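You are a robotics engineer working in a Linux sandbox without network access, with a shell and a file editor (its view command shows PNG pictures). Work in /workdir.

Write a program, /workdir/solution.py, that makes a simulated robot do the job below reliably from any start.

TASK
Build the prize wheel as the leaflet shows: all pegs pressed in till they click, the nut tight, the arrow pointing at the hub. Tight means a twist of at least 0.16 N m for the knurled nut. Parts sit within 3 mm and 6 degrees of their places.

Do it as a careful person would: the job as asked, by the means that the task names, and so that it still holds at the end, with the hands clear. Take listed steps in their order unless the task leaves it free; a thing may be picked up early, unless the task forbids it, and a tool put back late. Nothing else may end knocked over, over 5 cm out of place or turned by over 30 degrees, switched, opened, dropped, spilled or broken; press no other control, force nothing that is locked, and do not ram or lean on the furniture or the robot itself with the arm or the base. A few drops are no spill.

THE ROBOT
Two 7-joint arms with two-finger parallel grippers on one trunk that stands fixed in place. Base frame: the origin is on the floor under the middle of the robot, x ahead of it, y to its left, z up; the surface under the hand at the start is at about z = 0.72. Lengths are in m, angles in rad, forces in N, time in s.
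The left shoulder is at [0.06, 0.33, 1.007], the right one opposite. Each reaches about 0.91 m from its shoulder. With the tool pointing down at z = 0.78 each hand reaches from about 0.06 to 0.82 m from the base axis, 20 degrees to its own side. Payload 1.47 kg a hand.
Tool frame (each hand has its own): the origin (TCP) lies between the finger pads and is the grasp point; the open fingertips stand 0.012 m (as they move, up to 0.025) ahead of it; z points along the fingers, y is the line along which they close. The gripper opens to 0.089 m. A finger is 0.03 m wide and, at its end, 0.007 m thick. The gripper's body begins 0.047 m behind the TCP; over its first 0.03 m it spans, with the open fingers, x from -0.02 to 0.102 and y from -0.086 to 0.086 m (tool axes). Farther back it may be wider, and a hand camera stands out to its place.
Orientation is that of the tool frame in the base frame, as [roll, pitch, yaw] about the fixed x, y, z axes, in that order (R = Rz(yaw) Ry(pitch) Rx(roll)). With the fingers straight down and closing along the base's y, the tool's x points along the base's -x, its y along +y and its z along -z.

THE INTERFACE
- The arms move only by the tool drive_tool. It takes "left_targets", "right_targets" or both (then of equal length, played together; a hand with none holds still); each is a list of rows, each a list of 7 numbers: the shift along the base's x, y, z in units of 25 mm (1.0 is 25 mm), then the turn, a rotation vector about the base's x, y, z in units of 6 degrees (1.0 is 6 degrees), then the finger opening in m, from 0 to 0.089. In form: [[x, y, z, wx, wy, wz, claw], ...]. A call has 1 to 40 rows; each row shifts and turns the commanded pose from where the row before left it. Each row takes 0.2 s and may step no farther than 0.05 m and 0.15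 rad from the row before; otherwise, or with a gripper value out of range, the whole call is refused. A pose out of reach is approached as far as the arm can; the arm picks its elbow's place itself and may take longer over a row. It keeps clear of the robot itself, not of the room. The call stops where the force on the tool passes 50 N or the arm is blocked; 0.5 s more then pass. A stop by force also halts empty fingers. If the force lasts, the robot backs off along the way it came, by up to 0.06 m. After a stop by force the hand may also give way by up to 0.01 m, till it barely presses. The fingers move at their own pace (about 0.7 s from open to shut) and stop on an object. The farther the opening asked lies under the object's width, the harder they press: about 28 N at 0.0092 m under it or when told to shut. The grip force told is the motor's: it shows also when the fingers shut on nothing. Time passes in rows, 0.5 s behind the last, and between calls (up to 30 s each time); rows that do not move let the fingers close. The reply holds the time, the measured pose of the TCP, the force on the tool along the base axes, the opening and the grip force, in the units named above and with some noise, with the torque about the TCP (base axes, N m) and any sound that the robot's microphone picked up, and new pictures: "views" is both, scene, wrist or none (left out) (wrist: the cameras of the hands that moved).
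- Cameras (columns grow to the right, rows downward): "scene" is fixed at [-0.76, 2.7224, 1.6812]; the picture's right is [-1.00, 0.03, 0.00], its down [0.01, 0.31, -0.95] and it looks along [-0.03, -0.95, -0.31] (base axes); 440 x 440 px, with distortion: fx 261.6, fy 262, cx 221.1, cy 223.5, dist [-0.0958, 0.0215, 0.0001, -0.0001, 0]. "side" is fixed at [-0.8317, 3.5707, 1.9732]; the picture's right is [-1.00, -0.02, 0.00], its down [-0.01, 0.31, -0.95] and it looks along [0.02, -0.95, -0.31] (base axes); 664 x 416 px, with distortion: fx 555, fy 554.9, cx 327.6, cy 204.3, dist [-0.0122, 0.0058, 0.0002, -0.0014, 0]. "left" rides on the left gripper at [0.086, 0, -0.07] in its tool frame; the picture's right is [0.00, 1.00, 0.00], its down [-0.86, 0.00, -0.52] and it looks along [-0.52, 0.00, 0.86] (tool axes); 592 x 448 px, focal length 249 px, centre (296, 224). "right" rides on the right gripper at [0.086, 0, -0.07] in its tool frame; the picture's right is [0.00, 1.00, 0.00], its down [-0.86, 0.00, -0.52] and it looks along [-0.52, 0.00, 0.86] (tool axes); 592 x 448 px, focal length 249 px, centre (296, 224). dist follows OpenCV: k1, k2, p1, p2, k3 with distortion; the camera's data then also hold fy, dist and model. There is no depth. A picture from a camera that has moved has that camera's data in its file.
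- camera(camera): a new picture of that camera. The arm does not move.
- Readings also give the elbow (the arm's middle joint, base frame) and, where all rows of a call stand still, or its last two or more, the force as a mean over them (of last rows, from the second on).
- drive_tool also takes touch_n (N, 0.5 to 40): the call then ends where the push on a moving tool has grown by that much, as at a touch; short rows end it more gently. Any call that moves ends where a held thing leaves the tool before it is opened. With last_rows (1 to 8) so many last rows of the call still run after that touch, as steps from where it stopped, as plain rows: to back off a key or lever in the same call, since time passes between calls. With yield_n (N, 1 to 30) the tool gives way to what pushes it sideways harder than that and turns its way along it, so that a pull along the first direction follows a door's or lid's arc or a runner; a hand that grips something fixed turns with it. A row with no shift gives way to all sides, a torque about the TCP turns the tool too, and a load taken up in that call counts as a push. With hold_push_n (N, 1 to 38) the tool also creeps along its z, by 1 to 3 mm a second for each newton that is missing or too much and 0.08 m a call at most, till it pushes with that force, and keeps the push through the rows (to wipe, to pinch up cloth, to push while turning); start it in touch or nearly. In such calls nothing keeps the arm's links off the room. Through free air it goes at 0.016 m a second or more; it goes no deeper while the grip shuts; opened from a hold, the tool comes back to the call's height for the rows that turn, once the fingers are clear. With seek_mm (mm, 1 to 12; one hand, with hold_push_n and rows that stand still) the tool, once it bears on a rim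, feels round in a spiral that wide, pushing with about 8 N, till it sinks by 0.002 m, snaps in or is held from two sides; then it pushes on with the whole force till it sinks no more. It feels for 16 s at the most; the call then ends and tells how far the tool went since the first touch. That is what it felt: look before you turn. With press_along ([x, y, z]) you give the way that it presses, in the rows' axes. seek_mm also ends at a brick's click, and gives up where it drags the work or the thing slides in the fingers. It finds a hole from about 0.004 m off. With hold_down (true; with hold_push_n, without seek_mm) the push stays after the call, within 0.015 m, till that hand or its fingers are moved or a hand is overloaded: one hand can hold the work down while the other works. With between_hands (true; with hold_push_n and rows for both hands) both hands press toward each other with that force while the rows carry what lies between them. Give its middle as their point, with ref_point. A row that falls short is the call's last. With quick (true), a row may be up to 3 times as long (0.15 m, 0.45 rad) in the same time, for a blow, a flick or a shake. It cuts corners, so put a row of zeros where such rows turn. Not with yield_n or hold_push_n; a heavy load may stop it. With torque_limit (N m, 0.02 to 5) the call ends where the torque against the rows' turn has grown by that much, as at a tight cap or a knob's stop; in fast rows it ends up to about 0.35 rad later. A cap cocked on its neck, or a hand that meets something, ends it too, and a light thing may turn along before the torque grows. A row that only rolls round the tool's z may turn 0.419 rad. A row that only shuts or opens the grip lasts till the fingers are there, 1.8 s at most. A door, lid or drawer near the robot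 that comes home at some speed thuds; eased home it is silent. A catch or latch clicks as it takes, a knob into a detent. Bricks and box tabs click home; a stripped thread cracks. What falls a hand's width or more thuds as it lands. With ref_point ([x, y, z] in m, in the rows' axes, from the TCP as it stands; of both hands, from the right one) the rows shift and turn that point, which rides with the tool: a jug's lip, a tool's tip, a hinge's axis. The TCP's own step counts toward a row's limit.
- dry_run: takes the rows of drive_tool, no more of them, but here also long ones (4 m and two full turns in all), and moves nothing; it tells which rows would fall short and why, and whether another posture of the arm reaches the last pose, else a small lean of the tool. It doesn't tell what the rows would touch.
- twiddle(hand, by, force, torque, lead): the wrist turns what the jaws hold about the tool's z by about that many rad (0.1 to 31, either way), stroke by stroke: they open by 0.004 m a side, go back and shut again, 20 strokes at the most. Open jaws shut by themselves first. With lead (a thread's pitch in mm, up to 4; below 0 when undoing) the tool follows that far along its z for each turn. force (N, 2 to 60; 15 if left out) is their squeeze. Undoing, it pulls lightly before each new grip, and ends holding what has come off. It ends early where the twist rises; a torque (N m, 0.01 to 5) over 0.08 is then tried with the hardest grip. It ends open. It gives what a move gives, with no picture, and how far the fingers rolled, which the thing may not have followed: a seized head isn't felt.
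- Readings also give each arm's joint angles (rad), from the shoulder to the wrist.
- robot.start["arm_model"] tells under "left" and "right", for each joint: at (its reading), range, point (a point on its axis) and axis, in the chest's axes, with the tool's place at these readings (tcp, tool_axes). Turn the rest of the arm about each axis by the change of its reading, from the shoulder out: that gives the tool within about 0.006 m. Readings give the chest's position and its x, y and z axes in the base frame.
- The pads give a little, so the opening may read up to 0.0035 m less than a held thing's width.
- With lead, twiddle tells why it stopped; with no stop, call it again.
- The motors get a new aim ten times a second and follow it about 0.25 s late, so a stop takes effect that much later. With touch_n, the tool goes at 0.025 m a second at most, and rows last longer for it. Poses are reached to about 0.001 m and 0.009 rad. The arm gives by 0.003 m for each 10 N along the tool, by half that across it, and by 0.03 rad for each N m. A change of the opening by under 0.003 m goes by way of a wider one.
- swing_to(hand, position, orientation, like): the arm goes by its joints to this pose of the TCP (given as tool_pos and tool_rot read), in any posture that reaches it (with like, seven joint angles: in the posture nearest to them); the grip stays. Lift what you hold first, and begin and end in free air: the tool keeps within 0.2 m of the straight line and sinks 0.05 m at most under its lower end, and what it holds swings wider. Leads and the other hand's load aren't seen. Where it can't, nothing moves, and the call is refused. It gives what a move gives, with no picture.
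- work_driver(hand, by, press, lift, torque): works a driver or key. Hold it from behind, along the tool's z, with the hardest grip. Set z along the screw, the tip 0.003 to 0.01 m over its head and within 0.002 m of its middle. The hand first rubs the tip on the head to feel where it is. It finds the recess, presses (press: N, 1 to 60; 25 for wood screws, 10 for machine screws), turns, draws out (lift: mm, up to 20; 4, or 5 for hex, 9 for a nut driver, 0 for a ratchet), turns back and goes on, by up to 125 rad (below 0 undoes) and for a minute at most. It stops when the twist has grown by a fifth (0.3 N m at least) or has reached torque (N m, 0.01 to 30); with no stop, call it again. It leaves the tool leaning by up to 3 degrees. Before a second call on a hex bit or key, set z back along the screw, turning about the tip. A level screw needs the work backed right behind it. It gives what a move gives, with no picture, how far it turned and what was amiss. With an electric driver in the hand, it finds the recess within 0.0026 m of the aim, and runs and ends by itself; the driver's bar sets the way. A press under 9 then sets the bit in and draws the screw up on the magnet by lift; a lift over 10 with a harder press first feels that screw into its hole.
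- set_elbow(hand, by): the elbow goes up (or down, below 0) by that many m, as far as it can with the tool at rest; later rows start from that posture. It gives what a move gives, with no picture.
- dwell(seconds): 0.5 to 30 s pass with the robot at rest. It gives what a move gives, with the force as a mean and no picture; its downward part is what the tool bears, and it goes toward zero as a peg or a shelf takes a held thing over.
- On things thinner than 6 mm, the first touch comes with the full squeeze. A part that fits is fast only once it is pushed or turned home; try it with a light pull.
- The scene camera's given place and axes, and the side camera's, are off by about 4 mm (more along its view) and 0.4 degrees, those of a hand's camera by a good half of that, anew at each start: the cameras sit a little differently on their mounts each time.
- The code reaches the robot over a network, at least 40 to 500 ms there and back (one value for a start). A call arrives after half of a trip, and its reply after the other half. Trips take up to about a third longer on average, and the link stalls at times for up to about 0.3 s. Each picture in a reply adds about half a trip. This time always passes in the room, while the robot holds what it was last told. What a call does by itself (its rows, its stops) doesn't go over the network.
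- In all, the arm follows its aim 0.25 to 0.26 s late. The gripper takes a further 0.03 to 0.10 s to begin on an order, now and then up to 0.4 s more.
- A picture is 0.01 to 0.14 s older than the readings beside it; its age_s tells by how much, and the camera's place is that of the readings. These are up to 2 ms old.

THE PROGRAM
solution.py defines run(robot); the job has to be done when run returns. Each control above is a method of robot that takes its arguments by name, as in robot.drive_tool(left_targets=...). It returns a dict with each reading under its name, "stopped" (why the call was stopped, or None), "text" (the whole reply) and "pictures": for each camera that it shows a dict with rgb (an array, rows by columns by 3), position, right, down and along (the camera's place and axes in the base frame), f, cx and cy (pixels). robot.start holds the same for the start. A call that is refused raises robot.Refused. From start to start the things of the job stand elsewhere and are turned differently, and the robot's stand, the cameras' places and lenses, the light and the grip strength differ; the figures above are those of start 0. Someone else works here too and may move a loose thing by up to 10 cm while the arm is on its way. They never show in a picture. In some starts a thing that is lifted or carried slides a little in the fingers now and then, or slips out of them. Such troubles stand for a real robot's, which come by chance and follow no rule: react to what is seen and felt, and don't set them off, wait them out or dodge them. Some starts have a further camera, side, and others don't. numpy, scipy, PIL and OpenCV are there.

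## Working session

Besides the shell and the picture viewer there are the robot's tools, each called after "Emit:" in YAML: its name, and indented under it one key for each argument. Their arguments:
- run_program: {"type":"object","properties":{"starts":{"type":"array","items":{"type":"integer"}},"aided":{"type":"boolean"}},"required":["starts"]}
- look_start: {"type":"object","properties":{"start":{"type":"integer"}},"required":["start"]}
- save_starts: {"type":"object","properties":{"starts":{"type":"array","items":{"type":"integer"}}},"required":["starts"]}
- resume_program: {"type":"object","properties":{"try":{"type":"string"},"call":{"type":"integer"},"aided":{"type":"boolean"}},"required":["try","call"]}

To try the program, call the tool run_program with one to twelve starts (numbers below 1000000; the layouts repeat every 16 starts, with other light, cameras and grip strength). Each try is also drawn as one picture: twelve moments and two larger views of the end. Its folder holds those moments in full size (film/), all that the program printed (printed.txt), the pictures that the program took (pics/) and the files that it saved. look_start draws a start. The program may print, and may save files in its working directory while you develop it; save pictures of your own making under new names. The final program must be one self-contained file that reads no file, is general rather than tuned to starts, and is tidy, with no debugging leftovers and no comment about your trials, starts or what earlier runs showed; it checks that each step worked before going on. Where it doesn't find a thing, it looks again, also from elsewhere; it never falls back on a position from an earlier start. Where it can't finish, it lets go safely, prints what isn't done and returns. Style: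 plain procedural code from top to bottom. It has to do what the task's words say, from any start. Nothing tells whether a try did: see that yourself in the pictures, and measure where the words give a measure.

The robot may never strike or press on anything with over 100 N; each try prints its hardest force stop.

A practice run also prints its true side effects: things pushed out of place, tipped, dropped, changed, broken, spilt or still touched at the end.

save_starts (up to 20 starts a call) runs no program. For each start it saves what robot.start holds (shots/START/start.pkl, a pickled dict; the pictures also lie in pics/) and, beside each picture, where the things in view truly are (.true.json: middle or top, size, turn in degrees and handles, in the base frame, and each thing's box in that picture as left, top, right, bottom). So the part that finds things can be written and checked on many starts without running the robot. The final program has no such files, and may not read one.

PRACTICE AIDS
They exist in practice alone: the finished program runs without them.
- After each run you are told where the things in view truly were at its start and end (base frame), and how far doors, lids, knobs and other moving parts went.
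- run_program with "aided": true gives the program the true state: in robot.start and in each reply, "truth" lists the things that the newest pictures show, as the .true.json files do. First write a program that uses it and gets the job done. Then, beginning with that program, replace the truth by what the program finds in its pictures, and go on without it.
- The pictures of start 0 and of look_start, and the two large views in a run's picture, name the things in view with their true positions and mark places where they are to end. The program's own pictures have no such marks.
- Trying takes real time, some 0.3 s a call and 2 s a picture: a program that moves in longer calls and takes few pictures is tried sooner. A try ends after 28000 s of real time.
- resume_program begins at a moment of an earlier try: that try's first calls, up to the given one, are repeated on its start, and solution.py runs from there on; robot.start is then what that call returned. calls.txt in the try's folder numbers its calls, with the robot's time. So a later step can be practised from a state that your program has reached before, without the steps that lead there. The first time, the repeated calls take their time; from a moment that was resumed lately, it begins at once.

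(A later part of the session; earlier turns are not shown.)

Emit:
run_program:
  starts: [113,115,123,127,128,130,133,136]
  aided: true

```text
start 113: the program ran to its end; ended at 1814 s after 869 calls; force stops 0; side effects: spinner peg on the floor; picture: runs/020_start113/film.png
truly, at the start (base frame, m): brass bush middle [0.756, 0.228, 0.738], turned 21.0 degrees; numbered wheel middle [0.55, 0.275, 0.748], turned -90.0 degrees; pointer post middle [0.49, -0.24, 0.769], turned -90.0 degrees; arrow pointer middle [0.671, -0.226, 0.739], turned 124.0 degrees; wheel peg middle [0.442, -0.09, 0.75], turned -76.0 degrees; wheel peg middle [0.53, -0.115, 0.75], turned -90.0 degrees; wheel peg middle [0.603, -0.094, 0.75], turned 70.0 degrees; wheel peg middle [0.685, -0.106, 0.75], turned 39.0 degrees; wheel peg middle [0.479, -0.144, 0.75], turned -90.0 degrees; wheel peg middle [0.581, -0.197, 0.75], turned 75.0 degrees; wheel peg middle [0.606, -0.159, 0.75], turned 144.0 degrees; wheel peg middle [0.64, -0.17, 0.75], turned -90.0 degrees; knurled nut middle [0.534, -0.255, 0.739], turned -147.0 degrees; prize wheel base middle [0.588, 0.04, 0.771], turned -90.0 degrees; brown job board middle [0.61, 0.04, 0.732], turned -90.0 degrees
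truly, at the end (base frame, m): numbered wheel middle [0.565, 0.04, 0.78], turned -86.0 degrees; pointer post middle [0.49, -0.24, 0.769], turned -90.0 degrees; arrow pointer middle [0.671, -0.225, 0.739], turned 124.0 degrees; wheel peg middle [0.516, -0.017, 0.784], turned -114.0 degrees; wheel peg middle [0.571, -0.035, 0.784], turned -32.0 degrees; wheel peg middle [0.64, 0.046, 0.784], turned 92.0 degrees; wheel peg middle [0.614, 0.098, 0.784], turned -83.0 degrees; wheel peg middle [0.559, 0.116, 0.784], turned 84.0 degrees; wheel peg middle [0.623, -0.009, 0.783], turned 148.0 degrees; wheel peg middle [0.507, 0.09, 0.783], turned -85.0 degrees; knurled nut middle [0.565, 0.04, 0.805], turned 17.0 degrees; brown mailer left front ear middle [0.556, 0.596, 0.521], turned to -0.0 degrees (shut 90.0, open 0.0); scrap tray middle [0.635, -0.315, 0.546], turned -90.0 degrees; brown mailer front wall middle [0.555, 0.475, 0.521], turned to 0.0 degrees (shut 90.0, open 0.0)
truly, parts that move: brown mailer front wall turns from 90 (shut) to 0 (open) degrees: 0 at the start, 0 to 0 on the way, 0 at the end; brown mailer left front ear turns from 90 (shut) to 0 (open) degrees: -0 at the start, -0 to -0 on the way, -0 at the end; brown mailer left outer wall turns from 90 (shut) to 0 (open) degrees: -0 at the start, -0 to -0 on the way, -0 at the end
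Setback: the fingers are empty
bush fitted
Setback: the fingers are empty
wheel fitted
Setback: the fingers are empty
nut fitted
Setback: the fingers are empty
peg fitted
peg fitted
peg fitted
Setback: a peg has been moved
peg fitted
Setback: the fingers are empty
peg fitted
peg fitted
Setback: the peg isn't where it was
Setback: the peg won't go home
peg fitted
Setback: no peg is to be seen
debug stop

start 115: the program ran to its end; ended at 664 s after 415 calls; force stops 0; side effects: none; picture: runs/020_start115/film.png
truly, at the start (base frame, m): brass bush middle [0.675, 0.286, 0.738], turned 89.0 degrees; numbered wheel middle [0.525, 0.275, 0.748], turned 170.0 degrees; pointer post middle [0.49, -0.24, 0.769], turned -90.0 degrees; arrow pointer middle [0.719, -0.114, 0.739], turned -16.0 degrees; wheel peg middle [0.416, -0.082, 0.738], turned 36.0 degrees; wheel peg middle [0.517, -0.084, 0.75], turned 106.0 degrees; wheel peg middle [0.572, -0.085, 0.75], turned 154.0 degrees; wheel peg middle [0.623, -0.098, 0.75], turned -179.0 degrees; wheel peg middle [0.43, -0.17, 0.738], turned -111.0 degrees; wheel peg middle [0.53, -0.17, 0.75], turned -90.0 degrees; wheel peg middle [0.555, -0.143, 0.75], turned 9.0 degrees; wheel peg middle [0.67, -0.135, 0.75], turned 65.0 degrees; knurled nut middle [0.53, -0.243, 0.739], turned -166.0 degrees; prize wheel base middle [0.587, 0.04, 0.771], turned -90.0 degrees; brown job board middle [0.61, 0.04, 0.732], turned -90.0 degrees; scrap tray middle [0.635, -0.315, 0.546], turned -90.0 degrees
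truly, at the end (base frame, m): numbered wheel middle [0.564, 0.04, 0.78], turned -90.0 degrees; pointer post middle [0.686, 0.039, 0.789], turned -90.0 degrees; arrow pointer middle [0.659, 0.039, 0.82], turned -90.0 degrees; wheel peg middle [0.51, -0.014, 0.784], turned 33.0 degrees; wheel peg middle [0.511, 0.093, 0.784], turned 110.0 degrees; wheel peg middle [0.488, 0.04, 0.784], turned 150.0 degrees; wheel peg middle [0.64, 0.039, 0.784], turned 179.0 degrees; wheel peg middle [0.618, 0.093, 0.784], turned -113.0 degrees; wheel peg middle [0.565, 0.116, 0.783], turned -81.0 degrees; wheel peg middle [0.564, -0.036, 0.784], turned 10.0 degrees; wheel peg middle [0.618, -0.015, 0.784], turned 67.0 degrees; knurled nut middle [0.564, 0.04, 0.805], turned -163.0 degrees; brown mailer left front ear middle [0.556, 0.596, 0.521], turned to -0.0 degrees (shut 90.0, open 0.0); brown mailer front wall middle [0.555, 0.475, 0.521], turned to 0.0 degrees (shut 90.0, open 0.0)
truly, parts that move: brown mailer front wall turns from 90 (shut) to 0 (open) degrees: 0 at the start, 0 to 0 on the way, 0 at the end; brown mailer left front ear turns from 90 (shut) to 0 (open) degrees: -0 at the start, -0 to -0 on the way, -0 at the end
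bush fitted
wheel fitted
nut fitted
peg fitted
peg fitted
peg fitted
peg fitted
peg fitted
peg fitted
peg fitted
peg fitted
Setback: the fingers are empty
post fitted
Setback: the fingers are empty
arrow fitted
The prize wheel is built.

start 123: the program ran to its end; ended at 844 s after 669 calls; force stops 0; side effects: none; picture: runs/020_start123/film.png
truly, at the start (base frame, m): brass bush middle [0.471, 0.062, 0.726], turned -145.0 degrees; numbered wheel middle [0.569, 0.339, 0.748], turned 93.0 degrees; pointer post middle [0.54, -0.19, 0.769], turned -90.0 degrees; arrow pointer middle [0.741, -0.079, 0.739], turned -26.0 degrees; wheel peg middle [0.525, -0.065, 0.75], turned -90.0 degrees; wheel peg middle [0.595, -0.05, 0.75], turned 127.0 degrees; wheel peg middle [0.635, -0.065, 0.75], turned -90.0 degrees; wheel peg middle [0.69, -0.065, 0.75], turned -90.0 degrees; wheel peg middle [0.542, -0.139, 0.75], turned 58.0 degrees; wheel peg middle [0.581, -0.148, 0.75], turned 89.0 degrees; wheel peg middle [0.67, -0.162, 0.75], turned 19.0 degrees; wheel peg middle [0.69, -0.12, 0.75], turned -90.0 degrees; knurled nut middle [0.62, -0.19, 0.739], turned -90.0 degrees; prize wheel base middle [0.638, 0.09, 0.771], turned -90.0 degrees; brown job board middle [0.66, 0.09, 0.732], turned -90.0 degrees
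truly, at the end (base frame, m): numbered wheel middle [0.614, 0.093, 0.78], turned -91.0 degrees; pointer post middle [0.736, 0.092, 0.789], turned -91.0 degrees; arrow pointer middle [0.709, 0.092, 0.821], turned -91.0 degrees; wheel peg middle [0.689, 0.092, 0.784], turned -106.0 degrees; wheel peg middle [0.668, 0.146, 0.784], turned 119.0 degrees; wheel peg middle [0.666, 0.039, 0.784], turned -119.0 degrees; wheel peg middle [0.559, 0.042, 0.784], turned -77.0 degrees; wheel peg middle [0.615, 0.169, 0.784], turned 50.0 degrees; wheel peg middle [0.612, 0.018, 0.784], turned 96.0 degrees; wheel peg middle [0.561, 0.148, 0.784], turned 5.0 degrees; wheel peg middle [0.538, 0.095, 0.784], turned -97.0 degrees; knurled nut middle [0.614, 0.094, 0.805], turned 49.0 degrees
truly, parts that move: brown mailer front wall turns from 90 (shut) to 0 (open) degrees: 0 at the start, 0 to 0 on the way, 0 at the end
bush fitted
wheel fitted
Setback: the fingers are empty
Setback: the fingers are empty
nut fitted
peg fitted
peg fitted
peg fitted
peg fitted
peg fitted
peg fitted
peg fitted
Setback: the fingers are empty
peg fitted
Setback: the fingers are empty
post fitted
Setback: the fingers are empty
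arrow fitted
The prize wheel is built.

start 127: the program ran to its end; ended at 1074 s after 671 calls; force stops 0; side effects: none; picture: runs/020_start127/film.png
truly, at the start (base frame, m): brass bush middle [0.683, 0.238, 0.738], turned 129.0 degrees; numbered wheel middle [0.543, 0.307, 0.748], turned -97.0 degrees; pointer post middle [0.49, -0.24, 0.769], turned -90.0 degrees; arrow pointer middle [0.59, -0.335, 0.739], turned 42.0 degrees; wheel peg middle [0.512, -0.113, 0.75], turned 144.0 degrees; wheel peg middle [0.557, -0.128, 0.75], turned -173.0 degrees; wheel peg middle [0.601, -0.098, 0.75], turned 5.0 degrees; wheel peg middle [0.693, -0.114, 0.75], turned 75.0 degrees; wheel peg middle [0.473, -0.196, 0.75], turned -17.0 degrees; wheel peg middle [0.53, -0.17, 0.75], turned -90.0 degrees; wheel peg middle [0.601, -0.184, 0.75], turned 1.0 degrees; wheel peg middle [0.671, -0.202, 0.75], turned 158.0 degrees; knurled nut middle [0.618, -0.222, 0.739], turned 6.0 degrees; prize wheel base middle [0.588, 0.04, 0.771], turned -90.0 degrees; brown job board middle [0.61, 0.04, 0.732], turned -90.0 degrees
truly, at the end (base frame, m): brass bush middle [0.564, 0.04, 0.758], turned 146.0 degrees; numbered wheel middle [0.564, 0.04, 0.78], turned -90.0 degrees; pointer post middle [0.686, 0.04, 0.789], turned 0.0 degrees; arrow pointer middle [0.659, 0.04, 0.82], turned -90.0 degrees; wheel peg middle [0.564, -0.036, 0.784], turned 144.0 degrees; wheel peg middle [0.618, -0.014, 0.784], turned -180.0 degrees; wheel peg middle [0.64, 0.04, 0.784], turned -2.0 degrees; wheel peg middle [0.51, -0.014, 0.785], turned 45.0 degrees; wheel peg middle [0.618, 0.093, 0.784], turned -11.0 degrees; wheel peg middle [0.511, 0.093, 0.785],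 turned -87.0 degrees; wheel peg middle [0.488, 0.04, 0.784], turned 103.0 degrees; wheel peg middle [0.564, 0.115, 0.784], turned 159.0 degrees; knurled nut middle [0.564, 0.04, 0.805], turned -103.0 degrees; brown mailer left front ear middle [0.556, 0.596, 0.521], turned to -0.0 degrees (shut 90.0, open 0.0); brown mailer front wall middle [0.555, 0.475, 0.521], turned to 0.0 degrees (shut 90.0, open 0.0)
truly, parts that move: brown mailer front wall turns from 90 (shut) to 0 (open) degrees: 0 at the start, 0 to 0 on the way, 0 at the end; brown mailer left front ear turns from 90 (shut) to 0 (open) degrees: -0 at the start, -0 to -0 on the way, -0 at the end
Setback: the fingers are empty
bush fitted
Setback: the fingers are empty
wheel fitted
Setback: the fingers are empty
Setback: the fingers are empty
nut fitted
Setback: the fingers are empty
peg fitted
peg fitted
peg fitted
peg fitted
peg fitted
peg fitted
peg fitted
peg fitted
Setback: the fingers are empty
Setback: the fingers are empty
post fitted
Setback: the fingers are empty
arrow fitted
The prize wheel is built.

start 128: the program ran to its end; ended at 1913 s after 1131 calls; force stops 0; side effects: none; picture: runs/020_start128/film.png
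truly, at the start (base frame, m): brass bush middle [0.717, 0.23, 0.738], turned -161.0 degrees; numbered wheel middle [0.514, 0.363, 0.748], turned -132.0 degrees; pointer post middle [0.49, -0.19, 0.769], turned -90.0 degrees; arrow pointer middle [0.672, -0.307, 0.736], turned -117.0 degrees; wheel peg middle [0.416, -0.011, 0.738], turned -13.0 degrees; wheel peg middle [0.53, -0.065, 0.75], turned -90.0 degrees; wheel peg middle [0.605, -0.062, 0.75], turned -141.0 degrees; wheel peg middle [0.665, -0.069, 0.75], turned 2.0 degrees; wheel peg middle [0.412, -0.144, 0.738], turned 75.0 degrees; wheel peg middle [0.547, -0.086, 0.739], turned -58.0 degrees; wheel peg middle [0.565, -0.152, 0.75], turned -157.0 degrees; wheel peg middle [0.677, -0.098, 0.75], turned 105.0 degrees; knurled nut middle [0.623, -0.181, 0.739], turned -8.0 degrees; prize wheel base middle [0.588, 0.09, 0.771], turned -90.0 degrees; brown job board middle [0.61, 0.09, 0.732], turned -90.0 degrees
truly, at the end (base frame, m): numbered wheel middle [0.565, 0.09, 0.78], turned -89.0 degrees; pointer post middle [0.687, 0.09, 0.789], turned 0.0 degrees; arrow pointer middle [0.661, 0.09, 0.821], turned -90.0 degrees; wheel peg middle [0.618, 0.144, 0.784], turned -23.0 degrees; wheel peg middle [0.619, 0.037, 0.784], turned -75.0 degrees; wheel peg middle [0.512, 0.036, 0.784], turned -173.0 degrees; wheel peg middle [0.489, 0.089, 0.784], turned -5.0 degrees; wheel peg middle [0.641, 0.091, 0.784], turned 76.0 degrees; wheel peg middle [0.564, 0.165, 0.784], turned 76.0 degrees; wheel peg middle [0.566, 0.014, 0.784], turned -151.0 degrees; wheel peg middle [0.511, 0.143, 0.784], turned 106.0 degrees; knurled nut middle [0.565, 0.09, 0.805], turned -7.0 degrees; brown mailer left front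 ear middle [0.556, 0.646, 0.521], turned to -0.0 degrees (shut 90.0, open 0.0)
truly, parts that move: brown mailer left front ear turns from 90 (shut) to 0 (open) degrees: -0 at the start, -0 to -0 on the way, -0 at the end; brown mailer left outer wall turns from 90 (shut) to 0 (open) degrees: -0 at the start, -0 to -0 on the way, -0 at the end
Setback: the fingers are empty
Setback: the fingers are empty
bush fitted
wheel fitted
nut fitted
peg fitted
peg fitted
Setback: the fingers are empty
Setback: the peg can't be placed as it is held
peg fitted
peg fitted
peg fitted
peg fitted
Setback: the peg can't be placed as it is held
Setback: no way to grasp the peg
peg fitted
Setback: the fingers are empty
Setback: the peg isn't where it was
Setback: the fingers met something beside the peg
Setback: the peg isn't where it was
Setback: the peg isn't in its seat
peg fitted
Setback: the fingers are empty
post fitted
Setback: the fingers met something beside the arrow
Setback: the fingers are empty
arrow fitted
The prize wheel is built.

start 130: the program ran to its end; ended at 1102 s after 727 calls; force stops 0; side effects: none; picture: runs/020_start130/film.png
truly, at the start (base frame, m): brass bush middle [0.683, 0.373, 0.738], turned -33.0 degrees; numbered wheel middle [0.513, 0.349, 0.748], turned -77.0 degrees; pointer post middle [0.49, -0.19, 0.769], turned -90.0 degrees; arrow pointer middle [0.666, -0.284, 0.743], turned -166.0 degrees; wheel peg middle [0.473, -0.05, 0.75], turned 134.0 degrees; wheel peg middle [0.547, -0.089, 0.75], turned -64.0 degrees; wheel peg middle [0.585, -0.065, 0.75], turned -90.0 degrees; wheel peg middle [0.629, -0.084, 0.75], turned 47.0 degrees; wheel peg middle [0.463, -0.133, 0.75], turned 6.0 degrees; wheel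 peg middle [0.508, -0.126, 0.75], turned -85.0 degrees; wheel peg middle [0.585, -0.12, 0.75], turned -90.0 degrees; wheel peg middle [0.693, -0.136, 0.75], turned 81.0 degrees; knurled nut middle [0.555, -0.173, 0.739], turned 155.0 degrees; prize wheel base middle [0.588, 0.09, 0.771], turned -90.0 degrees; brown job board middle [0.61, 0.09, 0.732], turned -90.0 degrees
truly, at the end (base frame, m): brass bush middle [0.568, 0.093, 0.758], turned -39.0 degrees; numbered wheel middle [0.568, 0.093, 0.78], turned -89.0 degrees; pointer post middle [0.69, 0.092, 0.789], turned 89.0 degrees; arrow pointer middle [0.663, 0.093, 0.821], turned -91.0 degrees; wheel peg middle [0.515, 0.039, 0.784], turned 114.0 degrees; wheel peg middle [0.621, 0.147, 0.784], turned -70.0 degrees; wheel peg middle [0.514, 0.146, 0.784], turned -91.0 degrees; wheel peg middle [0.493, 0.093, 0.784], turned 72.0 degrees; wheel peg middle [0.644, 0.094, 0.784], turned 6.0 degrees; wheel peg middle [0.567, 0.169, 0.784], turned -92.0 degrees; wheel peg middle [0.569, 0.017, 0.784], turned -96.0 degrees; wheel peg middle [0.623, 0.04, 0.784], turned 85.0 degrees; knurled nut middle [0.568, 0.093, 0.805], turned 158.0 degrees; brown mailer front wall middle [0.555, 0.525, 0.521], turned to 0.0 degrees (shut 90.0, open 0.0)
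truly, parts that move: brown mailer front wall turns from 90 (shut) to 0 (open) degrees: 0 at the start, 0 to 0 on the way, 0 at the end
Setback: the fingers are empty
bush fitted
Setback: the fingers are empty
wheel fitted
nut fitted
Setback: the fingers are empty
peg fitted
Setback: the fingers are empty
peg fitted
peg fitted
peg fitted
peg fitted
peg fitted
peg fitted
Setback: the fingers met something beside the peg
Setback: the fingers met something beside the peg
Setback: the fingers met something beside the peg
peg fitted
Setback: the fingers are empty
post fitted
Setback: the fingers are empty
arrow fitted
The prize wheel is built.

start 133: the program ran to its end; ended at 2004 s after 816 calls; force stops 0; side effects: spinner peg on the floor; picture: runs/020_start133/film.png
truly, at the start (base frame, m): brass bush middle [0.694, 0.275, 0.738], turned 93.0 degrees; numbered wheel middle [0.498, 0.404, 0.748], turned -167.0 degrees; pointer post middle [0.49, -0.14, 0.769], turned -90.0 degrees; arrow pointer middle [0.656, -0.215, 0.739], turned 33.0 degrees; wheel peg middle [0.415, 0.038, 0.738], turned -165.0 degrees; wheel peg middle [0.548, -0.028, 0.75], turned 87.0 degrees; wheel peg middle [0.585, -0.015, 0.75], turned -90.0 degrees; wheel peg middle [0.688, -0.038, 0.75], turned 38.0 degrees; wheel peg middle [0.421, -0.081, 0.726], turned -88.0 degrees; wheel peg middle [0.549, -0.09, 0.75], turned -126.0 degrees; wheel peg middle [0.598, -0.082, 0.75], turned -68.0 degrees; wheel peg middle [0.628, -0.1, 0.75], turned -75.0 degrees; knurled nut middle [0.57, -0.14, 0.739], turned -90.0 degrees; prize wheel base middle [0.588, 0.14, 0.771], turned -90.0 degrees; brown job board middle [0.61, 0.14, 0.732], turned -90.0 degrees
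truly, at the end (base frame, m): brass bush middle [0.565, 0.14, 0.758], turned 98.0 degrees; numbered wheel middle [0.565, 0.14, 0.78], turned -90.0 degrees; pointer post middle [0.49, -0.14, 0.769], turned -90.0 degrees; arrow pointer middle [0.656, -0.214, 0.739], turned 33.0 degrees; wheel peg middle [0.565, 0.216, 0.784], turned -168.0 degrees; wheel peg middle [0.618, 0.194, 0.784], turned 90.0 degrees; wheel peg middle [0.565, 0.064, 0.784], turned -102.0 degrees; wheel peg middle [0.511, 0.193, 0.784], turned 35.0 degrees; wheel peg middle [0.489, 0.14, 0.784], turned -175.0 degrees; wheel peg middle [0.619, 0.087, 0.784], turned -124.0 degrees; wheel peg middle [0.641, 0.14, 0.784], turned -73.0 degrees; wheel peg middle [0.311, 0.029, 0.007], turned -2.0 degrees; knurled nut middle [0.565, 0.14, 0.805], turned -69.0 degrees; prize wheel base middle [0.587, 0.14, 0.771], turned -90.0 degrees; brown job board middle [0.61, 0.14, 0.732], turned -90.0 degrees
bush fitted
Setback: the fingers are empty
wheel fitted
Setback: the fingers are empty
nut fitted
peg fitted
peg fitted
peg fitted
Setback: the fingers are empty
peg fitted
peg fitted
Setback: the fingers are empty
peg fitted
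peg fitted
Setback: the peg isn't where it was
Setback: the peg isn't where it was
Setback: the peg isn't where it was
Setback: the peg isn't where it was
Setback: the peg isn't where it was
debug stop

start 136: the program ran to its end; ended at 834 s after 609 calls; force stops 0; side effects: none; picture: runs/020_start136/film.png
truly, at the start (base frame, m): brass bush middle [0.754, 0.209, 0.738], turned 69.0 degrees; numbered wheel middle [0.596, 0.382, 0.748], turned 104.0 degrees; pointer post middle [0.49, -0.14, 0.769], turned -90.0 degrees; arrow pointer middle [0.747, -0.111, 0.739], turned -154.0 degrees; wheel peg middle [0.454, -0.037, 0.75], turned -95.0 degrees; wheel peg middle [0.491, -0.022, 0.75], turned 39.0 degrees; wheel peg middle [0.545, -0.022, 0.75], turned -141.0 degrees; wheel peg middle [0.673, -0.003, 0.75], turned -144.0 degrees; wheel peg middle [0.456, -0.12, 0.75], turned 177.0 degrees; wheel peg middle [0.513, -0.105, 0.75], turned -4.0 degrees; wheel peg middle [0.565, -0.072, 0.75], turned 31.0 degrees; wheel peg middle [0.689, -0.117, 0.75], turned 3.0 degrees; knurled nut middle [0.59, -0.135, 0.739], turned -55.0 degrees; prize wheel base middle [0.588, 0.14, 0.771], turned -90.0 degrees; brown job board middle [0.61, 0.14, 0.732], turned -90.0 degrees
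truly, at the end (base frame, m): numbered wheel middle [0.562, 0.139, 0.78], turned -89.0 degrees; pointer post middle [0.684, 0.139, 0.789], turned -90.0 degrees; arrow pointer middle [0.658, 0.139, 0.82], turned -90.0 degrees; wheel peg middle [0.486, 0.137, 0.784], turned -71.0 degrees; wheel peg middle [0.561, 0.214, 0.784], turned 62.0 degrees; wheel peg middle [0.51, 0.084, 0.783], turned -154.0 degrees; wheel peg middle [0.617, 0.086, 0.784], turned -135.0 degrees; wheel peg middle [0.615, 0.193, 0.784], turned 176.0 degrees; wheel peg middle [0.507, 0.191, 0.784], turned -6.0 degrees; wheel peg middle [0.638, 0.14, 0.784], turned 33.0 degrees; wheel peg middle [0.564, 0.063, 0.784], turned 6.0 degrees; knurled nut middle [0.562, 0.139, 0.805], turned -48.0 degrees
bush fitted
Setback: the fingers are empty
wheel fitted
nut fitted
peg fitted
peg fitted
peg fitted
peg fitted
Setback: the peg won't go home
peg fitted
peg fitted
Setback: the fingers are empty
peg fitted
peg fitted
Setback: the fingers are empty
post fitted
arrow fitted
The prize wheel is built.
```

```bash
cd /workdir; for s in 113 133; do echo "=== $s"; grep -E -A2 "FORCED DROP peg" runs/020_start$s/log.txt | cut -c1-150;  grep -nE "=====|FORCED|PRINT Setback|^stock|^plan peg|^pinch|^gone|^hover peg" runs/020_start$s/log.txt | sed -E "s/\('(post|arrow)'[^)]*\), //g" | awk '/peg/{f=1} f' | cut -c1-210 | tail -n +14 | grep -vE "to seat|=====" | tail -42; done
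```

```text
=== 113
FORCED DROP peg 10 13
  #185 324.6 drive r 13  [ 0.5662 -0.0358  0.8256] [-180.     0.2   60.7] F [0.6, 1.2, -0.1] g 0.0246 0.0 
  #186 325.6 drive r 1  [ 0.5662 -0.0357  0.8257] [-180.     0.2   60.7] F [0.4, -0.3, 0.5] g 0.0 22.2 
--
FORCED DROP peg 7 14
  #355 513.9 drive l 10  [0.5078 0.0914 0.8583] [-179.7   -0.2  -74.1] F [-0.6, -1.2, 0.1] g 0.0247 0.0 
  #356 514.9 drive l 1  [0.5079 0.0915 0.8581] [-179.7   -0.1  -73.5] F [-0.3, -0.9, -0.5] g 0.0 22.7 
212:PRINT Setback: the fingers are empty
228:stock [] [('peg', [0.4787, -0.1442, 0.7506], 0), ('peg', [0.5809, -0.1975, 0.7506], 0), ('peg', [0.6853, -0.1063, 0.7506], 0), ('peg', [0.6059, -0.1595, 0.7506], 0), ('peg', [0.5298, -0.1153, 0.7511], 0), (
347:hover peg 0.85 [-0.09  0.09  0.  ]
352:FORCED DROP peg 10 13
355:PRINT Setback: the fingers are empty
375:stock [] [('peg', [0.4786, -0.1444, 0.7506], 0), ('peg', [0.5808, -0.1976, 0.7506], 0), ('peg', [0.606, -0.1595, 0.7506], 0), ('peg', [0.5298, -0.1152, 0.7511], 0), ('peg', [0.603, -0.0943, 0.7506], 0), ('p
380:hover peg 0.86 [0.18 0.23 0.  ]
532:hover peg 0.78 [ 0.04 -0.06  0.  ]
587:hover peg 0.83 [0.58 0.51 0.  ]
635:hover peg 0.94 [0.56 0.31 0.  ]
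636:gone peg [ 0.564 -0.012  0.781] 0.0
637:PRINT Setback: a peg has been moved
655:stock [] [('peg', [0.581, -0.1974, 0.7506], 0), ('peg', [0.53, -0.1153, 0.7511], 0), ('peg', [0.442, -0.0903, 0.7506], 0), ('peg', [0.6399, -0.1701, 0.7513], 0), ('peg', [0.6044, -0.011, 0.7814], 91)]
660:hover peg 0.95 [-0.54 -0.32  0.  ]
701:hover peg 0.86 [0.02 0.02 0.  ]
707:FORCED DROP peg 7 14
710:PRINT Setback: the fingers are empty
751:stock [] [('peg', [0.5814, -0.1984, 0.7506], 0), ('peg', [0.6404, -0.1711, 0.7513], 0), ('peg', [0.6046, -0.0112, 0.7807], 90), ('peg', [0.4689, 0.0323, 0.7598], 68)]
757:hover peg 0.96 [0.04 0.18 0.  ]
802:hover peg 0.86 [-0.35  0.87  0.  ]
844:pinch peg right 1.94 0.037 0.006 lean 0
848:hover peg 0.07 [-2.19 -0.17  0.02]
849:PRINT Setback: the peg isn't where it was
1235:stock ['peg'] [('peg', [0.4688, 0.0311, 0.7589], 87)]
1237:pinch peg right 4.11 0.037 0.006 lean 3
1243:hover peg 0.77 [-0.4   0.43 -0.  ]
1635:stock ['peg'] [('peg', [0.7054, -0.121, 0.7376], 85)]
1637:plan peg left cost 7.83 to [ 0.475 -0.115  0.732] 0 lean 50 pitch 35
1641:hover peg 0.82 [-0.38  0.8   0.01]
1801:PRINT Setback: the peg won't go home
2181:stock ['peg'] [('peg', [0.4833, 0.195, 0.7506], 0)]
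2187:hover peg 0.83 [0.09 0.69 0.  ]
2226:PRINT Setback: no peg is to be seen
2599:stock ['peg'] [('arrow', [0.6711, -0.2256, 0.739], 0)]
=== 133
FORCED DROP peg 4 12
  #228 354.4 drive l 7  [0.5741 0.0386 0.8572] [179.9  -0.1   2.7] F [0.8, 0.2, 0.4] g 0.0246 0.1 
  #229 355.4 drive l 1  [0.5745 0.0385 0.8567] [179.9  -0.1   2.7] F [-1.1, 0.0, 0.0] g 0.0 22.6 
--
FORCED DROP peg 10 15
  #287 428.6 drive l 13  [0.5115 0.0845 0.8434] [179.8  -4.3 -43. ] F [-0.2, -0.2, 0.4] g 0.0247 0.0 
  #288 429.7 drive l 1  [0.5115 0.0847 0.8427] [179.8  -4.3 -43. ] F [0.4, 0.3, -0.2] g 0.0 22.2 
317:hover peg 0.76 [-0.07 -0.2   0.  ]
357:hover peg 0.77 [ 0.18 -0.03  0.  ]
400:hover peg 0.73 [0.05 0.13 0.  ]
442:hover peg 0.88 [-0.18  0.07  0.  ]
447:FORCED DROP peg 4 12
450:PRINT Setback: the fingers are empty
468:stock [] [('peg', [0.6882, -0.0382, 0.7506], 0), ('peg', [0.4147, 0.0377, 0.7386], 0), ('peg', [0.628, -0.1003, 0.7506], 0), ('peg', [0.4205, -0.0811, 0.727], 91), ('peg', [0.585, -0.0152, 0.7507], 0)]
473:hover peg 0.9 [ 0.16 -0.13  0.  ]
518:hover peg 0.81 [ 0.4  -0.19  0.  ]
558:hover peg 0.83 [0.34 0.01 0.  ]
564:FORCED DROP peg 10 15
567:PRINT Setback: the fingers are empty
585:stock [] [('peg', [0.6884, -0.0381, 0.7506], 0), ('peg', [0.4206, -0.0816, 0.726], 90), ('peg', [0.5184, 0.0852, 0.7808], 90)]
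591:hover peg 0.86 [-0.12 -0.2   0.  ]
653:plan peg left cost 8.89 to [ 0.475 -0.015  0.732] 0 lean 45 pitch 45
658:hover peg 0.72 [-0.09  0.6   0.01]
693:hover peg 0.91 [-0.69 -0.2   0.  ]
727:plan peg left cost 11.95 to [0.624 0.251 0.738] 90 lean 0 pitch 90
731:hover peg 0.06 [-1.69  1.05  0.01]
732:PRINT Setback: the peg isn't where it was
1117:stock [] [('peg', [0.5638, 0.1183, 0.8118], 76)]
1123:hover peg 0.13 [ 0.13 -0.08  0.01]
1124:PRINT Setback: the peg isn't where it was
1497:stock [] [('peg', [0.5638, 0.118, 0.8118], 76)]
1503:hover peg 0.14 [0.31 0.31 0.01]
1504:PRINT Setback: the peg isn't where it was
1871:stock [] [('peg', [0.5646, 0.149, 0.8278], 39)]
1877:hover peg 0.16 [-0.68 -1.24  0.02]
1878:PRINT Setback: the peg isn't where it was
2228:stock [] [('peg', [0.5643, 0.1521, 0.8294], 39)]
2234:hover peg 0.08 [-0.43 -0.34  0.  ]
2235:PRINT Setback: the peg isn't where it was
2620:stock ['peg'] [('arrow', [0.6564, -0.2145, 0.739], 0)]
```

```bash
cd /workdir && for s in 128 130 136; do echo "=== $s"; grep -nE "=====|FORCED|PRINT Setback|^stock|^plan|^pinch|^gone|^hover|^fitted" runs/020_start$s/log.txt | sed -E "s/\('(post|arrow)'[^)]*\), //g" | awk '/===== peg/{f=1} f' | cut -c1-250 | grep -B3 -A1 -E "Setback" | grep -vE "^--|=====" | tail -62; done
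```

```text
=== 128
798:plan peg right cost 0.38 to seat 0 lean 4 pitch 4
802:hover peg 0.76 [ 0.53  0.59 -0.  ]
807:FORCED DROP peg 10 13
810:PRINT Setback: the fingers are empty
1264:stock ['peg'] [('peg', [0.6775, -0.0981, 0.7506], 0), ('peg', [0.6655, -0.069, 0.7506], 0), ('peg', [0.4166, -0.0109, 0.7386], 0), ('peg', [0.5462, -0.0844, 0.737], 77), ('peg', [0.4119, -0.1438, 0.7386], 0)]
1266:plan peg left cost 0.33 to seat 0 lean 0 pitch 0
1270:hover peg 0.64 [-0.32 -0.47  0.  ]
1345:PRINT Setback: the peg can't be placed as it is held
1393:stock [] [('peg', [0.6775, -0.0981, 0.7506], 0), ('peg', [0.6655, -0.069, 0.7506], 0), ('peg', [0.5462, -0.0844, 0.737], 77), ('peg', [0.4119, -0.1438, 0.7386], 0), ('peg', [0.5528, 0.2482, 0.7506], 0), ('peg', [0.5374, 0.2482, 0.7344], 91)]
1606:plan peg right cost 10.82 to [ 0.585 -0.065  0.732] 0 lean 27 pitch 50
1610:hover peg 0.52 [ 2.08 -0.39 -0.02]
1620:PRINT Setback: the peg can't be placed as it is held
1671:stock [] [('peg', [0.5374, 0.2482, 0.7344], 91), ('peg', [0.6268, -0.1591, 0.7425], 107)]
1673:PRINT Setback: no way to grasp the peg
1716:stock [] [('peg', [0.6268, -0.1591, 0.7425], 107), ('peg', [0.6714, 0.1604, 0.7591], 92)]
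1905:plan peg left cost 0.16 to seat 0 lean 0 pitch 0
1909:hover peg 0.93 [-0.39 -0.54  0.  ]
1914:FORCED DROP peg 13 16
1917:PRINT Setback: the fingers are empty
2092:stock [] [('peg', [0.5858, 0.1451, 0.781], 90)]
2118:plan peg left cost 7.99 to [ 0.475 -0.065  0.732] 0 lean 45 pitch 45
2122:hover peg 0.13 [ 0.69  0.4  -0.  ]
2123:PRINT Setback: the peg isn't where it was
2177:stock [] [('peg', [0.5997, 0.2196, 0.7359], 91)]
2179:pinch peg left 1.1 0.012 0.006 lean 1
2184:hover peg 0.44 [0.47 0.76 0.  ]
2187:PRINT Setback: the fingers met something beside the peg
2238:stock [] [('peg', [0.5862, 0.2195, 0.7356], 90)]
2304:pinch peg left 1.15 0.012 0.006 lean 2
2309:hover peg 0.25 [1.09 0.02 0.  ]
2310:PRINT Setback: the peg isn't where it was
2364:stock [] [('peg', [0.6197, 0.2568, 0.7426], 54)]
2370:hover peg 0.37 [ 0.15  0.86 -0.  ]
2493:fitted peg 0.45 [-0.2  0.3  3.8] [0.2 0.4 0.4]
2508:fitted peg 0.3 [0.1 0.6 2.9] [ 0.1 -0.1  0.1]
2509:PRINT Setback: the peg isn't in its seat
2589:stock [] [('peg', [0.549, 0.1668, 0.7887], 13)]
2659:plan post left cost 0.14 to seat 0 lean 0 pitch 0
2663:hover post 0.78 [ 0.06  0.62 -0.  ]
2669:FORCED DROP post 6 18
2672:PRINT Setback: the fingers are empty
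2686:stock [] [('post', [0.5103, -0.0997, 0.7439], 86)]
2784:plan arrow right cost 6.46 to seat 0 lean 2 pitch 16
2791:hover arrow 0.77 [ 1.1   0.52 -0.04]
2794:PRINT Setback: the fingers met something beside the arrow
2805:stock [] [('arrow', [0.6724, -0.3072, 0.7366], 14)]
2830:plan arrow left cost 1.54 to seat 0 lean 0 pitch 0
2835:hover arrow 0.71 [ 0.02 -0.74  0.  ]
2841:FORCED DROP arrow 12 19
2844:PRINT Setback: the fingers are empty
2862:stock [] [('arrow', [0.6534, 0.2055, 0.7395], 0)]
=== 130
339:plan peg right cost 0.16 to seat 0 lean 0 pitch 0
342:hover peg 0.82 [ 0.6  -0.23  0.  ]
349:FORCED DROP peg 5 14
352:PRINT Setback: the fingers are empty
370:stock [] [('peg', [0.4622, -0.1328, 0.7506], 0), ('peg', [0.5074, -0.1258, 0.7506], 0), ('peg', [0.5466, -0.0886, 0.7506], 0), ('peg', [0.4726, -0.0492, 0.7514], 0), ('peg', [0.6288, -0.084, 0.7506], 0), ('peg', [0.5846, -0.1199, 0.7511], 0), ('p
454:plan peg right cost 0.17 to seat 0 lean 0 pitch 0
459:hover peg 0.83 [ 0.49 -1.24  0.  ]
465:FORCED DROP peg 2 12
468:PRINT Setback: the fingers are empty
486:stock [] [('peg', [0.4628, -0.1333, 0.7506], 0), ('peg', [0.5079, -0.1263, 0.7506], 0), ('peg', [0.5472, -0.0895, 0.7506], 0), ('peg', [0.6296, -0.0847, 0.7506], 0), ('peg', [0.5853, -0.1207, 0.7511], 0), ('peg', [0.5855, -0.0655, 0.7506], 0), ('
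857:plan peg right cost 9.92 to [ 0.64  -0.065  0.732] 0 lean 41 pitch 50
863:hover peg 0.62 [ 0.03  0.26 -0.01]
866:PRINT Setback: the fingers met something beside the peg
883:stock [] [('peg', [0.4559, -0.0324, 0.7391], 90)]
885:plan peg right cost 8.96 to [ 0.64  -0.065  0.732] 0 lean 60 pitch 30
889:hover peg 0.53 [-0.1  0.1  0. ]
892:PRINT Setback: the fingers met something beside the peg
907:stock [] [('peg', [0.4559, -0.0323, 0.7385], 91)]
909:plan peg right cost 8.84 to [ 0.585 -0.065  0.732] 0 lean 56 pitch 35
913:hover peg 0.55 [ 0.34  0.16 -0.  ]
916:PRINT Setback: the fingers met something beside the peg
931:stock [] [('peg', [0.456, -0.0323, 0.739], 92)]
1065:plan post left cost 0.44 to seat 0 lean 0 pitch 0
1072:hover post 0.8 [ 0.47  0.32 -0.  ]
1078:FORCED DROP post 15 18
1081:PRINT Setback: the fingers are empty
1099:stock [] [('post', [0.7511, 0.0977, 0.7416], 90)]
1234:plan arrow right cost 4.35 to seat 0 lean 8 pitch 16
1238:hover arrow 0.83 [-0.97 -0.1  -0.01]
1243:FORCED DROP arrow 5 19
1246:PRINT Setback: the fingers are empty
1260:stock [] [('arrow', [0.6621, -0.3513, 0.7322], 93)]
=== 136
492:plan peg left cost 0.16 to seat 0 lean 0 pitch 0
495:hover peg 0.75 [0.6  0.19 0.  ]
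671:PRINT Setback: the peg won't go home
694:stock [] [('peg', [0.4908, -0.022, 0.7506], 0), ('peg', [0.5447, -0.0221, 0.7506], 0), ('peg', [0.4535, -0.037, 0.7506], 0), ('peg', [0.5645, 0.2998, 0.7506], 0)]
778:plan peg left cost 0.16 to seat 0 lean 0 pitch 0
782:hover peg 0.74 [ 0.19 -0.05  0.  ]
787:FORCED DROP peg 5 15
790:PRINT Setback: the fingers are empty
808:stock [] [('peg', [0.5639, 0.3003, 0.7506], 0), ('peg', [0.5432, -0.0217, 0.7516], 0)]
915:plan post left cost 0.14 to seat 0 lean 0 pitch 0
919:hover post 0.71 [ 0.14 -0.53 -0.  ]
925:FORCED DROP post 7 18
928:PRINT Setback: the fingers are empty
946:stock [] [('post', [0.5999, -0.0471, 0.7449], 90)]
```

```bash
cd /workdir && sed -n 492,671p runs/020_start136/log.txt | grep -vE "^miss|^  #.*drive l [13] +\[" | sed -E 's/(post|arrow|nut|wheel|bush) \[[^;]*;?//g' | cut -c1-170 | head -90
```

```text
plan peg left cost 0.16 to seat 0 lean 0 pitch 0
  #253 384.1 drive l 7 {'quick': True} [ 0.5114 -0.1055  0.8167] [-180.     0.    42.1] F [-0.3, 0.5, -0.1] g 0.0247 0.0 
  #254 camera l pic 31
hover peg 0.75 [0.6  0.19 0.  ]
  #256 387.7 drive l 8 {'touch_n': 4} [ 0.5135 -0.1058  0.7728] [-179.8    0.2   42.6] F [0.7, -0.2, 0.0] g 0.0247 0.0 
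gripped peg 0.0128 27.9 [ 0.8  0.2 19.6]
  #259 393.9 drive l 18  [0.5618 0.2138 0.8259] [-180.    -0.2   44.5] F [-0.9, -0.8, 0.4] g 0.0128 27.1 
  #260 camera l pic 32
      truth: HELD peg [0.562 0.214 0.806] T0 y-2.0 err[ 0.4  0.4 -0.1]
in hand peg 0.77 [-0.21 -0.01 -0.09 -0.01 -0.09 -0.  ]
in hand peg 0.54 [ 4.24  0.02  0.89 -0.04 12.02  0.06]
wheel 0.57 414 [0.5635 0.1392 0.764 ] -90.4
base 0.43 192 [0.6085 0.1394 0.732 ] 0.3
seat [0.5641 0.2152 0.765 ] [ 0.25 -0.07  0.04]
plunge depth 2.0 [-2.   0.2]
  #267 camera l pic 33
      truth: peg [0.614 0.082 0.784] T1 y-139.0 err[ 2.8  3.  -0.4]; peg [0.62  0.189 0.784] T1 y172.0 err[-2.4  3.5 -0.4]; HELD peg [0.564 0.214 0.805] T1 y-3.0 err[ 0. 
in hand peg 0.72 [-0.11  0.02  0.01  0.   -0.16 -0.  ]
in hand peg 0.79 [-0.44 -0.01 -0.27  0.03 -1.6   0.  ]
wheel 0.56 409 [0.5638 0.1393 0.764 ] -93.9
base 0.44 192 [0.6088 0.1397 0.732 ] 0.5
seat [0.569  0.2151 0.765 ] [ 0.04 -0.18  0.15]
plunge depth 2.2 [-1.4  0.7]
  #274 camera l pic 34
      truth: peg [0.611 0.079 0.784] T1 y-143.0 err[ 2.8  3.  -0.4]; peg [0.623 0.186 0.784] T1 y169.0 err[-1.9  3.3 -0.4]; HELD peg [0.569 0.214 0.807] T1 y-7.0 err[ 0.2
in hand peg 0.7 [-0.08 -0.02  0.03  0.01 -0.16 -0.  ]
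in hand peg 0.78 [-0.45 -0.04 -0.25  0.04 -1.66  0.  ]
wheel 0.56 406 [0.5634 0.1388 0.764 ] -97.2
base 0.46 205 [0.6084 0.1392 0.732 ] 0.5
seat [0.5728 0.2142 0.765 ] [ 0.18 -0.23 -0.45]
plunge depth 1.8 [-2.7 -0.5]
  #281 camera l pic 35
      truth: HELD peg [0.573 0.214 0.805] T1 y-10.0 err[ 0.7  0.4 -1. ]
in hand peg 0.72 [-0.02  0.02  0.02 -0.   -0.06 -0.  ]
in hand peg 0.72 [-0.18  0.02 -0.04 -0.01 -0.54 -0.  ]
wheel 0.55 400 [0.564  0.1388 0.764 ] -96.4
base 0.46 207 [0.609  0.1393 0.732 ] 0.6
seat [0.5725 0.2143 0.765 ] [ 0.67 -0.1  -0.36]
plunge depth 1.8 [-1.6  0.3]
  #287 camera l pic 36
      truth: HELD peg [0.573 0.215 0.804] T1 y-9.0 err[-0.5 -0.1 -0.5]
in hand peg 0.73 [-0.07  0.01  0.   -0.   -0.1  -0.  ]
in hand peg 0.76 [-0.25  0.03 -0.23 -0.04 -1.07 -0.01]
wheel 0.54 393 [0.5634 0.1389 0.764 ] -95.2
base 0.46 206 [0.6084 0.1394 0.732 ] 0.6
seat [0.5703 0.2146 0.765 ] [ 0.89 -0.1  -0.47]
plunge depth 1.6 [-2.2  0.5]
  #293 camera l pic 37
      truth: peg [0.61  0.079 0.784] T1 y-143.0 err[ 2.1  1.5 -0.4]; peg [0.623 0.185 0.784] T1 y168.0 err[-1.2  2.6 -0.4]; HELD peg [0.571 0.214 0.804] T0 y-8.0 err[ 0.1
in hand peg 0.73 [-0.1  -0.03  0.    0.   -0.14 -0.  ]
in hand peg 0.78 [-0.33 -0.05 -0.25  0.04 -1.28  0.  ]
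wheel 0.56 402 [0.5637 0.1386 0.764 ] -97.9
base 0.46 203 [0.6087 0.1389 0.732 ] 0.4
seat [0.5741 0.2139 0.765 ] [ 0.13 -0.33 -0.36]
plunge depth 1.8 [-1.4  0. ]
  #301 camera l pic 38
      truth: peg [0.611 0.08  0.784] T1 y-142.0 err[-1.4 -2.  -0.4]; peg [0.622 0.186 0.784] T1 y169.0 err[ 2.3 -1.5 -0.4]; HELD peg [0.574 0.212 0.806] T1 y-11.0 err[ 0.
in hand peg 0.71 [ 0.    0.03  0.01 -0.01 -0.03 -0.  ]
in hand peg 0.57 [ 3.29 -0.    1.05  0.02  9.13  0.05]
wheel 0.56 421 [0.5638 0.1385 0.764 ] -96.4
base 0.46 212 [0.6088 0.1388 0.732 ] 0.4
seat [0.5722 0.214  0.765 ] [ 0.26 -0.16  0.15]
plunge depth 2.4 [-2.3 -0.2]
  #308 camera l pic 39
      truth: HELD peg [0.573 0.215 0.806] T1 y-9.0 err[-0.8 -0.3 -0.6]
in hand peg 0.75 [-0.07 -0.03  0.    0.   -0.1  -0.  ]
in hand peg 0.59 [ 1.04  0.02  0.56 -0.04  3.26  0.03]
wheel 0.55 395 [0.5634 0.1386 0.764 ] -95.5
base 0.47 206 [0.6084 0.1392 0.732 ] 0.7
seat [0.5707 0.2143 0.765 ] [ 0.88 -0.19 -0.42]
plunge depth 1.9 [-1.6 -0.5]
  #322 camera l pic 40
      truth: peg [0.61  0.078 0.784] T1 y-144.0 err[ 1.7  2.  -0.4]; peg [0.624 0.185 0.784] T1 y167.0 err[-2.   2.  -0.4]; HELD peg [0.57  0.213 0.805] T1 y-9.0 err[-0.2
in hand peg 0.75 [-0.08 -0.02  0.    0.   -0.13 -0.  ]
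in hand peg 0.77 [-0.21 -0.03 -0.2   0.02 -0.92  0.  ]
wheel 0.57 409 [0.5639 0.1387 0.764 ] -98.4
base 0.46 201 [0.6089 0.1391 0.732 ] 0.5
seat [0.575  0.2139 0.765 ] [ 0.09 -0.19 -0.16]
plunge depth 2.2 [-1.4  0.3]
PRINT Setback: the peg won't go home
```

```bash
cd /workdir && sed -n 857,866p runs/020_start130/log.txt | cut -c1-190; sed -n 885,892p runs/020_start130/log.txt | cut -c1-190;  sed -n 909,916p runs/020_start130/log.txt | cut -c1-190; sed -n 932,945p runs/020_start130/log.txt | cut -c1-190; echo; sed -n 2784,2794p runs/020_start128/log.txt | cut -c1-190; sed -n 2806,2816p runs/020_start128/log.txt | cut -c1-190
```

```text
plan peg right cost 9.92 to [ 0.64  -0.065  0.732] 0 lean 41 pitch 50
  #438 641.7 drive l 9 {'quick': True} [0.4803 0.5586 0.9523] [-180.    -0.1   19.7] F [0.1, 0.4, 0.0] g 0.0889 0.0 
  #439 645.9 drive r 17 {'quick': True} [ 0.4491 -0.0216  0.7981] [179.7  40.9 134.9] F [0.9, 0.0, 0.3] g 0.0247 0.1 
  #440 646.9 drive r 1  [ 0.4463 -0.0217  0.7951] [179.7  40.9 135.5] F [-0.3, -0.2, 0.2] g 0.0247 0.0 
  #441 camera r pic 55
      truth: arrow [ 0.667 -0.285  0.742] T23 y-168.0 err[-0.6  2.4  1.3]; peg [0.583 0.016 0.784] T1 y-83.0 err[ 2.3  0.9 -0.4]
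hover peg 0.62 [ 0.03  0.26 -0.01]
  #442 648.4 drive r 1  [ 0.4449 -0.0201  0.776 ] [-179.9   40.6  134.7] F [0.1, 0.7, -0.2] g 0.0247 0.0 
  #443 650.1 drive r 4 {'touch_n': 4} [ 0.4449 -0.0211  0.7679] [180.   40.6 134.7] F [-0.4, 0.8, 0.9] g 0.0247 0.1 {'stopped': "stopped in row 4 (right hand): the force on the tool changed 
PRINT Setback: the fingers met something beside the peg
plan peg right cost 8.96 to [ 0.64  -0.065  0.732] 0 lean 60 pitch 30
  #454 670.3 drive r 12 {'quick': True} [ 0.4466 -0.0222  0.796 ] [-179.7  -60.7  -45. ] F [-0.4, -0.7, -0.3] g 0.0249 0.0 
  #455 camera r pic 60
      truth: arrow [ 0.667 -0.286  0.742] T23 y-168.0 err[-0.6  3.4  1.3]
hover peg 0.53 [-0.1  0.1  0. ]
  #456 671.8 drive r 1  [ 0.4467 -0.0236  0.7782] [179.8 -60.3 -45.4] F [-0.2, -0.1, 0.6] g 0.0249 0.0 
  #457 673.8 drive r 5 {'touch_n': 4} [ 0.4463 -0.0225  0.7642] [-179.5  -60.6  -46. ] F [0.6, 1.2, 0.1] g 0.0249 0.1 {'stopped': "stopped in row 5 (right hand): the force on the tool change
PRINT Setback: the fingers met something beside the peg
plan peg right cost 8.84 to [ 0.585 -0.065  0.732] 0 lean 56 pitch 35
  #466 692.7 drive r 19 {'quick': True} [ 0.446  -0.0204  0.7958] [179.7 -56.  -44.5] F [-0.3, -0.5, 0.0] g 0.0248 0.0 
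  #467 camera r pic 65
      truth: arrow [ 0.667 -0.286  0.742] T23 y-168.0 err[-0.6  3.4  1.3]
hover peg 0.55 [ 0.34  0.16 -0.  ]
  #468 694.2 drive r 1  [ 0.4437 -0.0204  0.7767] [179.9 -55.9 -43.7] F [-0.5, 0.8, 0.6] g 0.0248 0.0 
  #469 695.9 drive r 4 {'touch_n': 4} [ 0.4446 -0.0222  0.7654] [179.9 -55.9 -43.7] F [-0.2, 0.6, 0.6] g 0.0243 0.1 {'stopped': "stopped in row 4 (right hand): the force on the tool changed 
PRINT Setback: the fingers met something beside the peg
===== peg call 477 cpu 54
plan peg right cost 9.08 to [ 0.585 -0.065  0.732] 0 lean 57 pitch 35
  #478 715.0 drive r 19 {'quick': True} [ 0.4452 -0.0191  0.7956] [179.8 -57.3 -44.5] F [1.4, -0.5, -0.5] g 0.0248 0.0 
  #479 camera r pic 70
      truth: arrow [ 0.667 -0.286  0.742] T23 y-168.0 err[-0.6  3.4  1.3]
hover peg 0.54 [ 0.1   0.03 -0.  ]
  #480 716.4 drive r 1  [ 0.4422 -0.0201  0.7766] [179.9 -57.4 -44.1] F [-0.4, 0.5, 0.3] g 0.0248 0.1 
  #481 717.9 drive r 4 {'touch_n': 4} [ 0.4447 -0.0217  0.7615] [179.9 -57.3 -43.6] F [-0.6, 0.0, 0.0] g 0.0245 0.0 
  #482 718.9 drive r 1  [ 0.4439 -0.0202  0.7608] [179.9 -57.3 -44.2] F [-1.5, -2.4, 1.4] g 0.0245 0.0 
  #483 720.0 drive r 1  [ 0.4439 -0.019   0.7607] [179.9 -57.3 -44.2] F [0.5, 0.4, 0.8] g 0.0128 28.0 
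gripped peg 0.0128 28.0 [ 0.1  1.  20.7]
  #484 725.6 drive r 23  [ 0.6015 -0.0825  0.7874] [179.9  34.8 -45.4] F [-0.5, -0.4, -0.7] g 0.0128 28.3 
  #485 camera r pic 71
      truth: arrow [ 0.667 -0.286  0.742] T23 y-168.0 err[-0.6  3.4  1.3]; HELD peg [ 0.586 -0.067  0.77 ] T2 y130.0 err[-0.2  0.4  0.2]

plan arrow right cost 6.46 to seat 0 lean 2 pitch 16
  #997 1726.0 drive l 9 {'quick': True} [0.484  0.5591 0.9524] [-179.7    0.3   20. ] F [-0.4, -0.2, 0.5] g 0.0883 0.1 
  #998 1727.3 drive r 1  [ 0.4813 -0.5592  0.971 ] [-179.9   -0.1  -19.7] F [0.1, 0.9, -0.9] g 0.0336 0.0 
  #999 1729.9 swing r 0  [ 0.5389 -0.5319  0.9669] [180.    0.  -23.1] F [-0.4, -0.4, 0.3] g 0.0336 0.0 
  #1000 1731.9 drive r 6 {'quick': True} [ 0.6897 -0.3226  0.7895] [179.8  -1.8 -27.4] F [0.8, -0.1, -0.3] g 0.0336 0.0 
  #1001 1732.7 drive r 1  [ 0.695  -0.3185  0.7947] [179.8  -1.8 -27.4] F [0.6, 0.4, -0.4] g 0.0336 0.1 
  #1002 camera r pic 206
hover arrow 0.77 [ 1.1   0.52 -0.04]
  #1003 1733.8 drive r 1  [ 0.6941 -0.3198  0.7774] [179.8  -1.9 -27.4] F [0.6, 0.3, 0.0] g 0.0336 0.1 
  #1004 1735.9 drive r 6 {'touch_n': 4} [ 0.6976 -0.317   0.7568] [179.9  -1.8 -27.4] F [0.2, -0.4, 0.0] g 0.0336 0.1 {'stopped': "stopped in row 6 (right hand): the force on the tool change
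PRINT Setback: the fingers met something beside the arrow
===== arrow call 1012 cpu 544
plan arrow right cost 9.14 to [0.545 0.266 0.732] 0 lean 11 pitch 25
  #1013 1750.1 drive r 11 {'quick': True} [ 0.6943 -0.3169  0.7944] [179.  -11.1 -27.4] F [-0.4, 0.1, 0.1] g 0.0333 0.1 
  #1014 camera r pic 211
      truth: peg [0.605 0.154 0.784] T1 y-10.0 err[-1.5  2.2 -0.4]; peg [0.63  0.05  0.784] T0 y-62.0 err[ 1.5  2.4 -0.4]; peg [0.639 0.107 0.784] T1 y89.0 err[-0.   3.1 -0.4]; peg [0.548 0.
hover arrow 0.7 [-0.15 -0.46 -0.04]
  #1015 1751.1 drive r 1  [ 0.6913 -0.3183  0.7756] [179.4 -10.5 -27.5] F [0.0, 0.7, 0.3] g 0.034 0.1 
  #1016 1752.7 drive r 5 {'touch_n': 4} [ 0.6916 -0.3172  0.7596] [179.4 -10.5 -27.5] F [-0.4, 0.5, 0.3] g 0.0335 0.0 
  #1017 1753.8 drive r 1  [ 0.6918 -0.3171  0.7596] [178.9 -10.6 -27.4] F [-0.6, 0.3, -0.1] g 0.0221 28.0 
gripped arrow 0.0221 28.0 [ 0.3  0.3 21. ]
  #1018 1760.8 drive r 31  [0.5451 0.2559 0.7791] [179.7 -25.2  90.1] F [1.6, 0.2, -0.4] g 0.0221 28.3 
```

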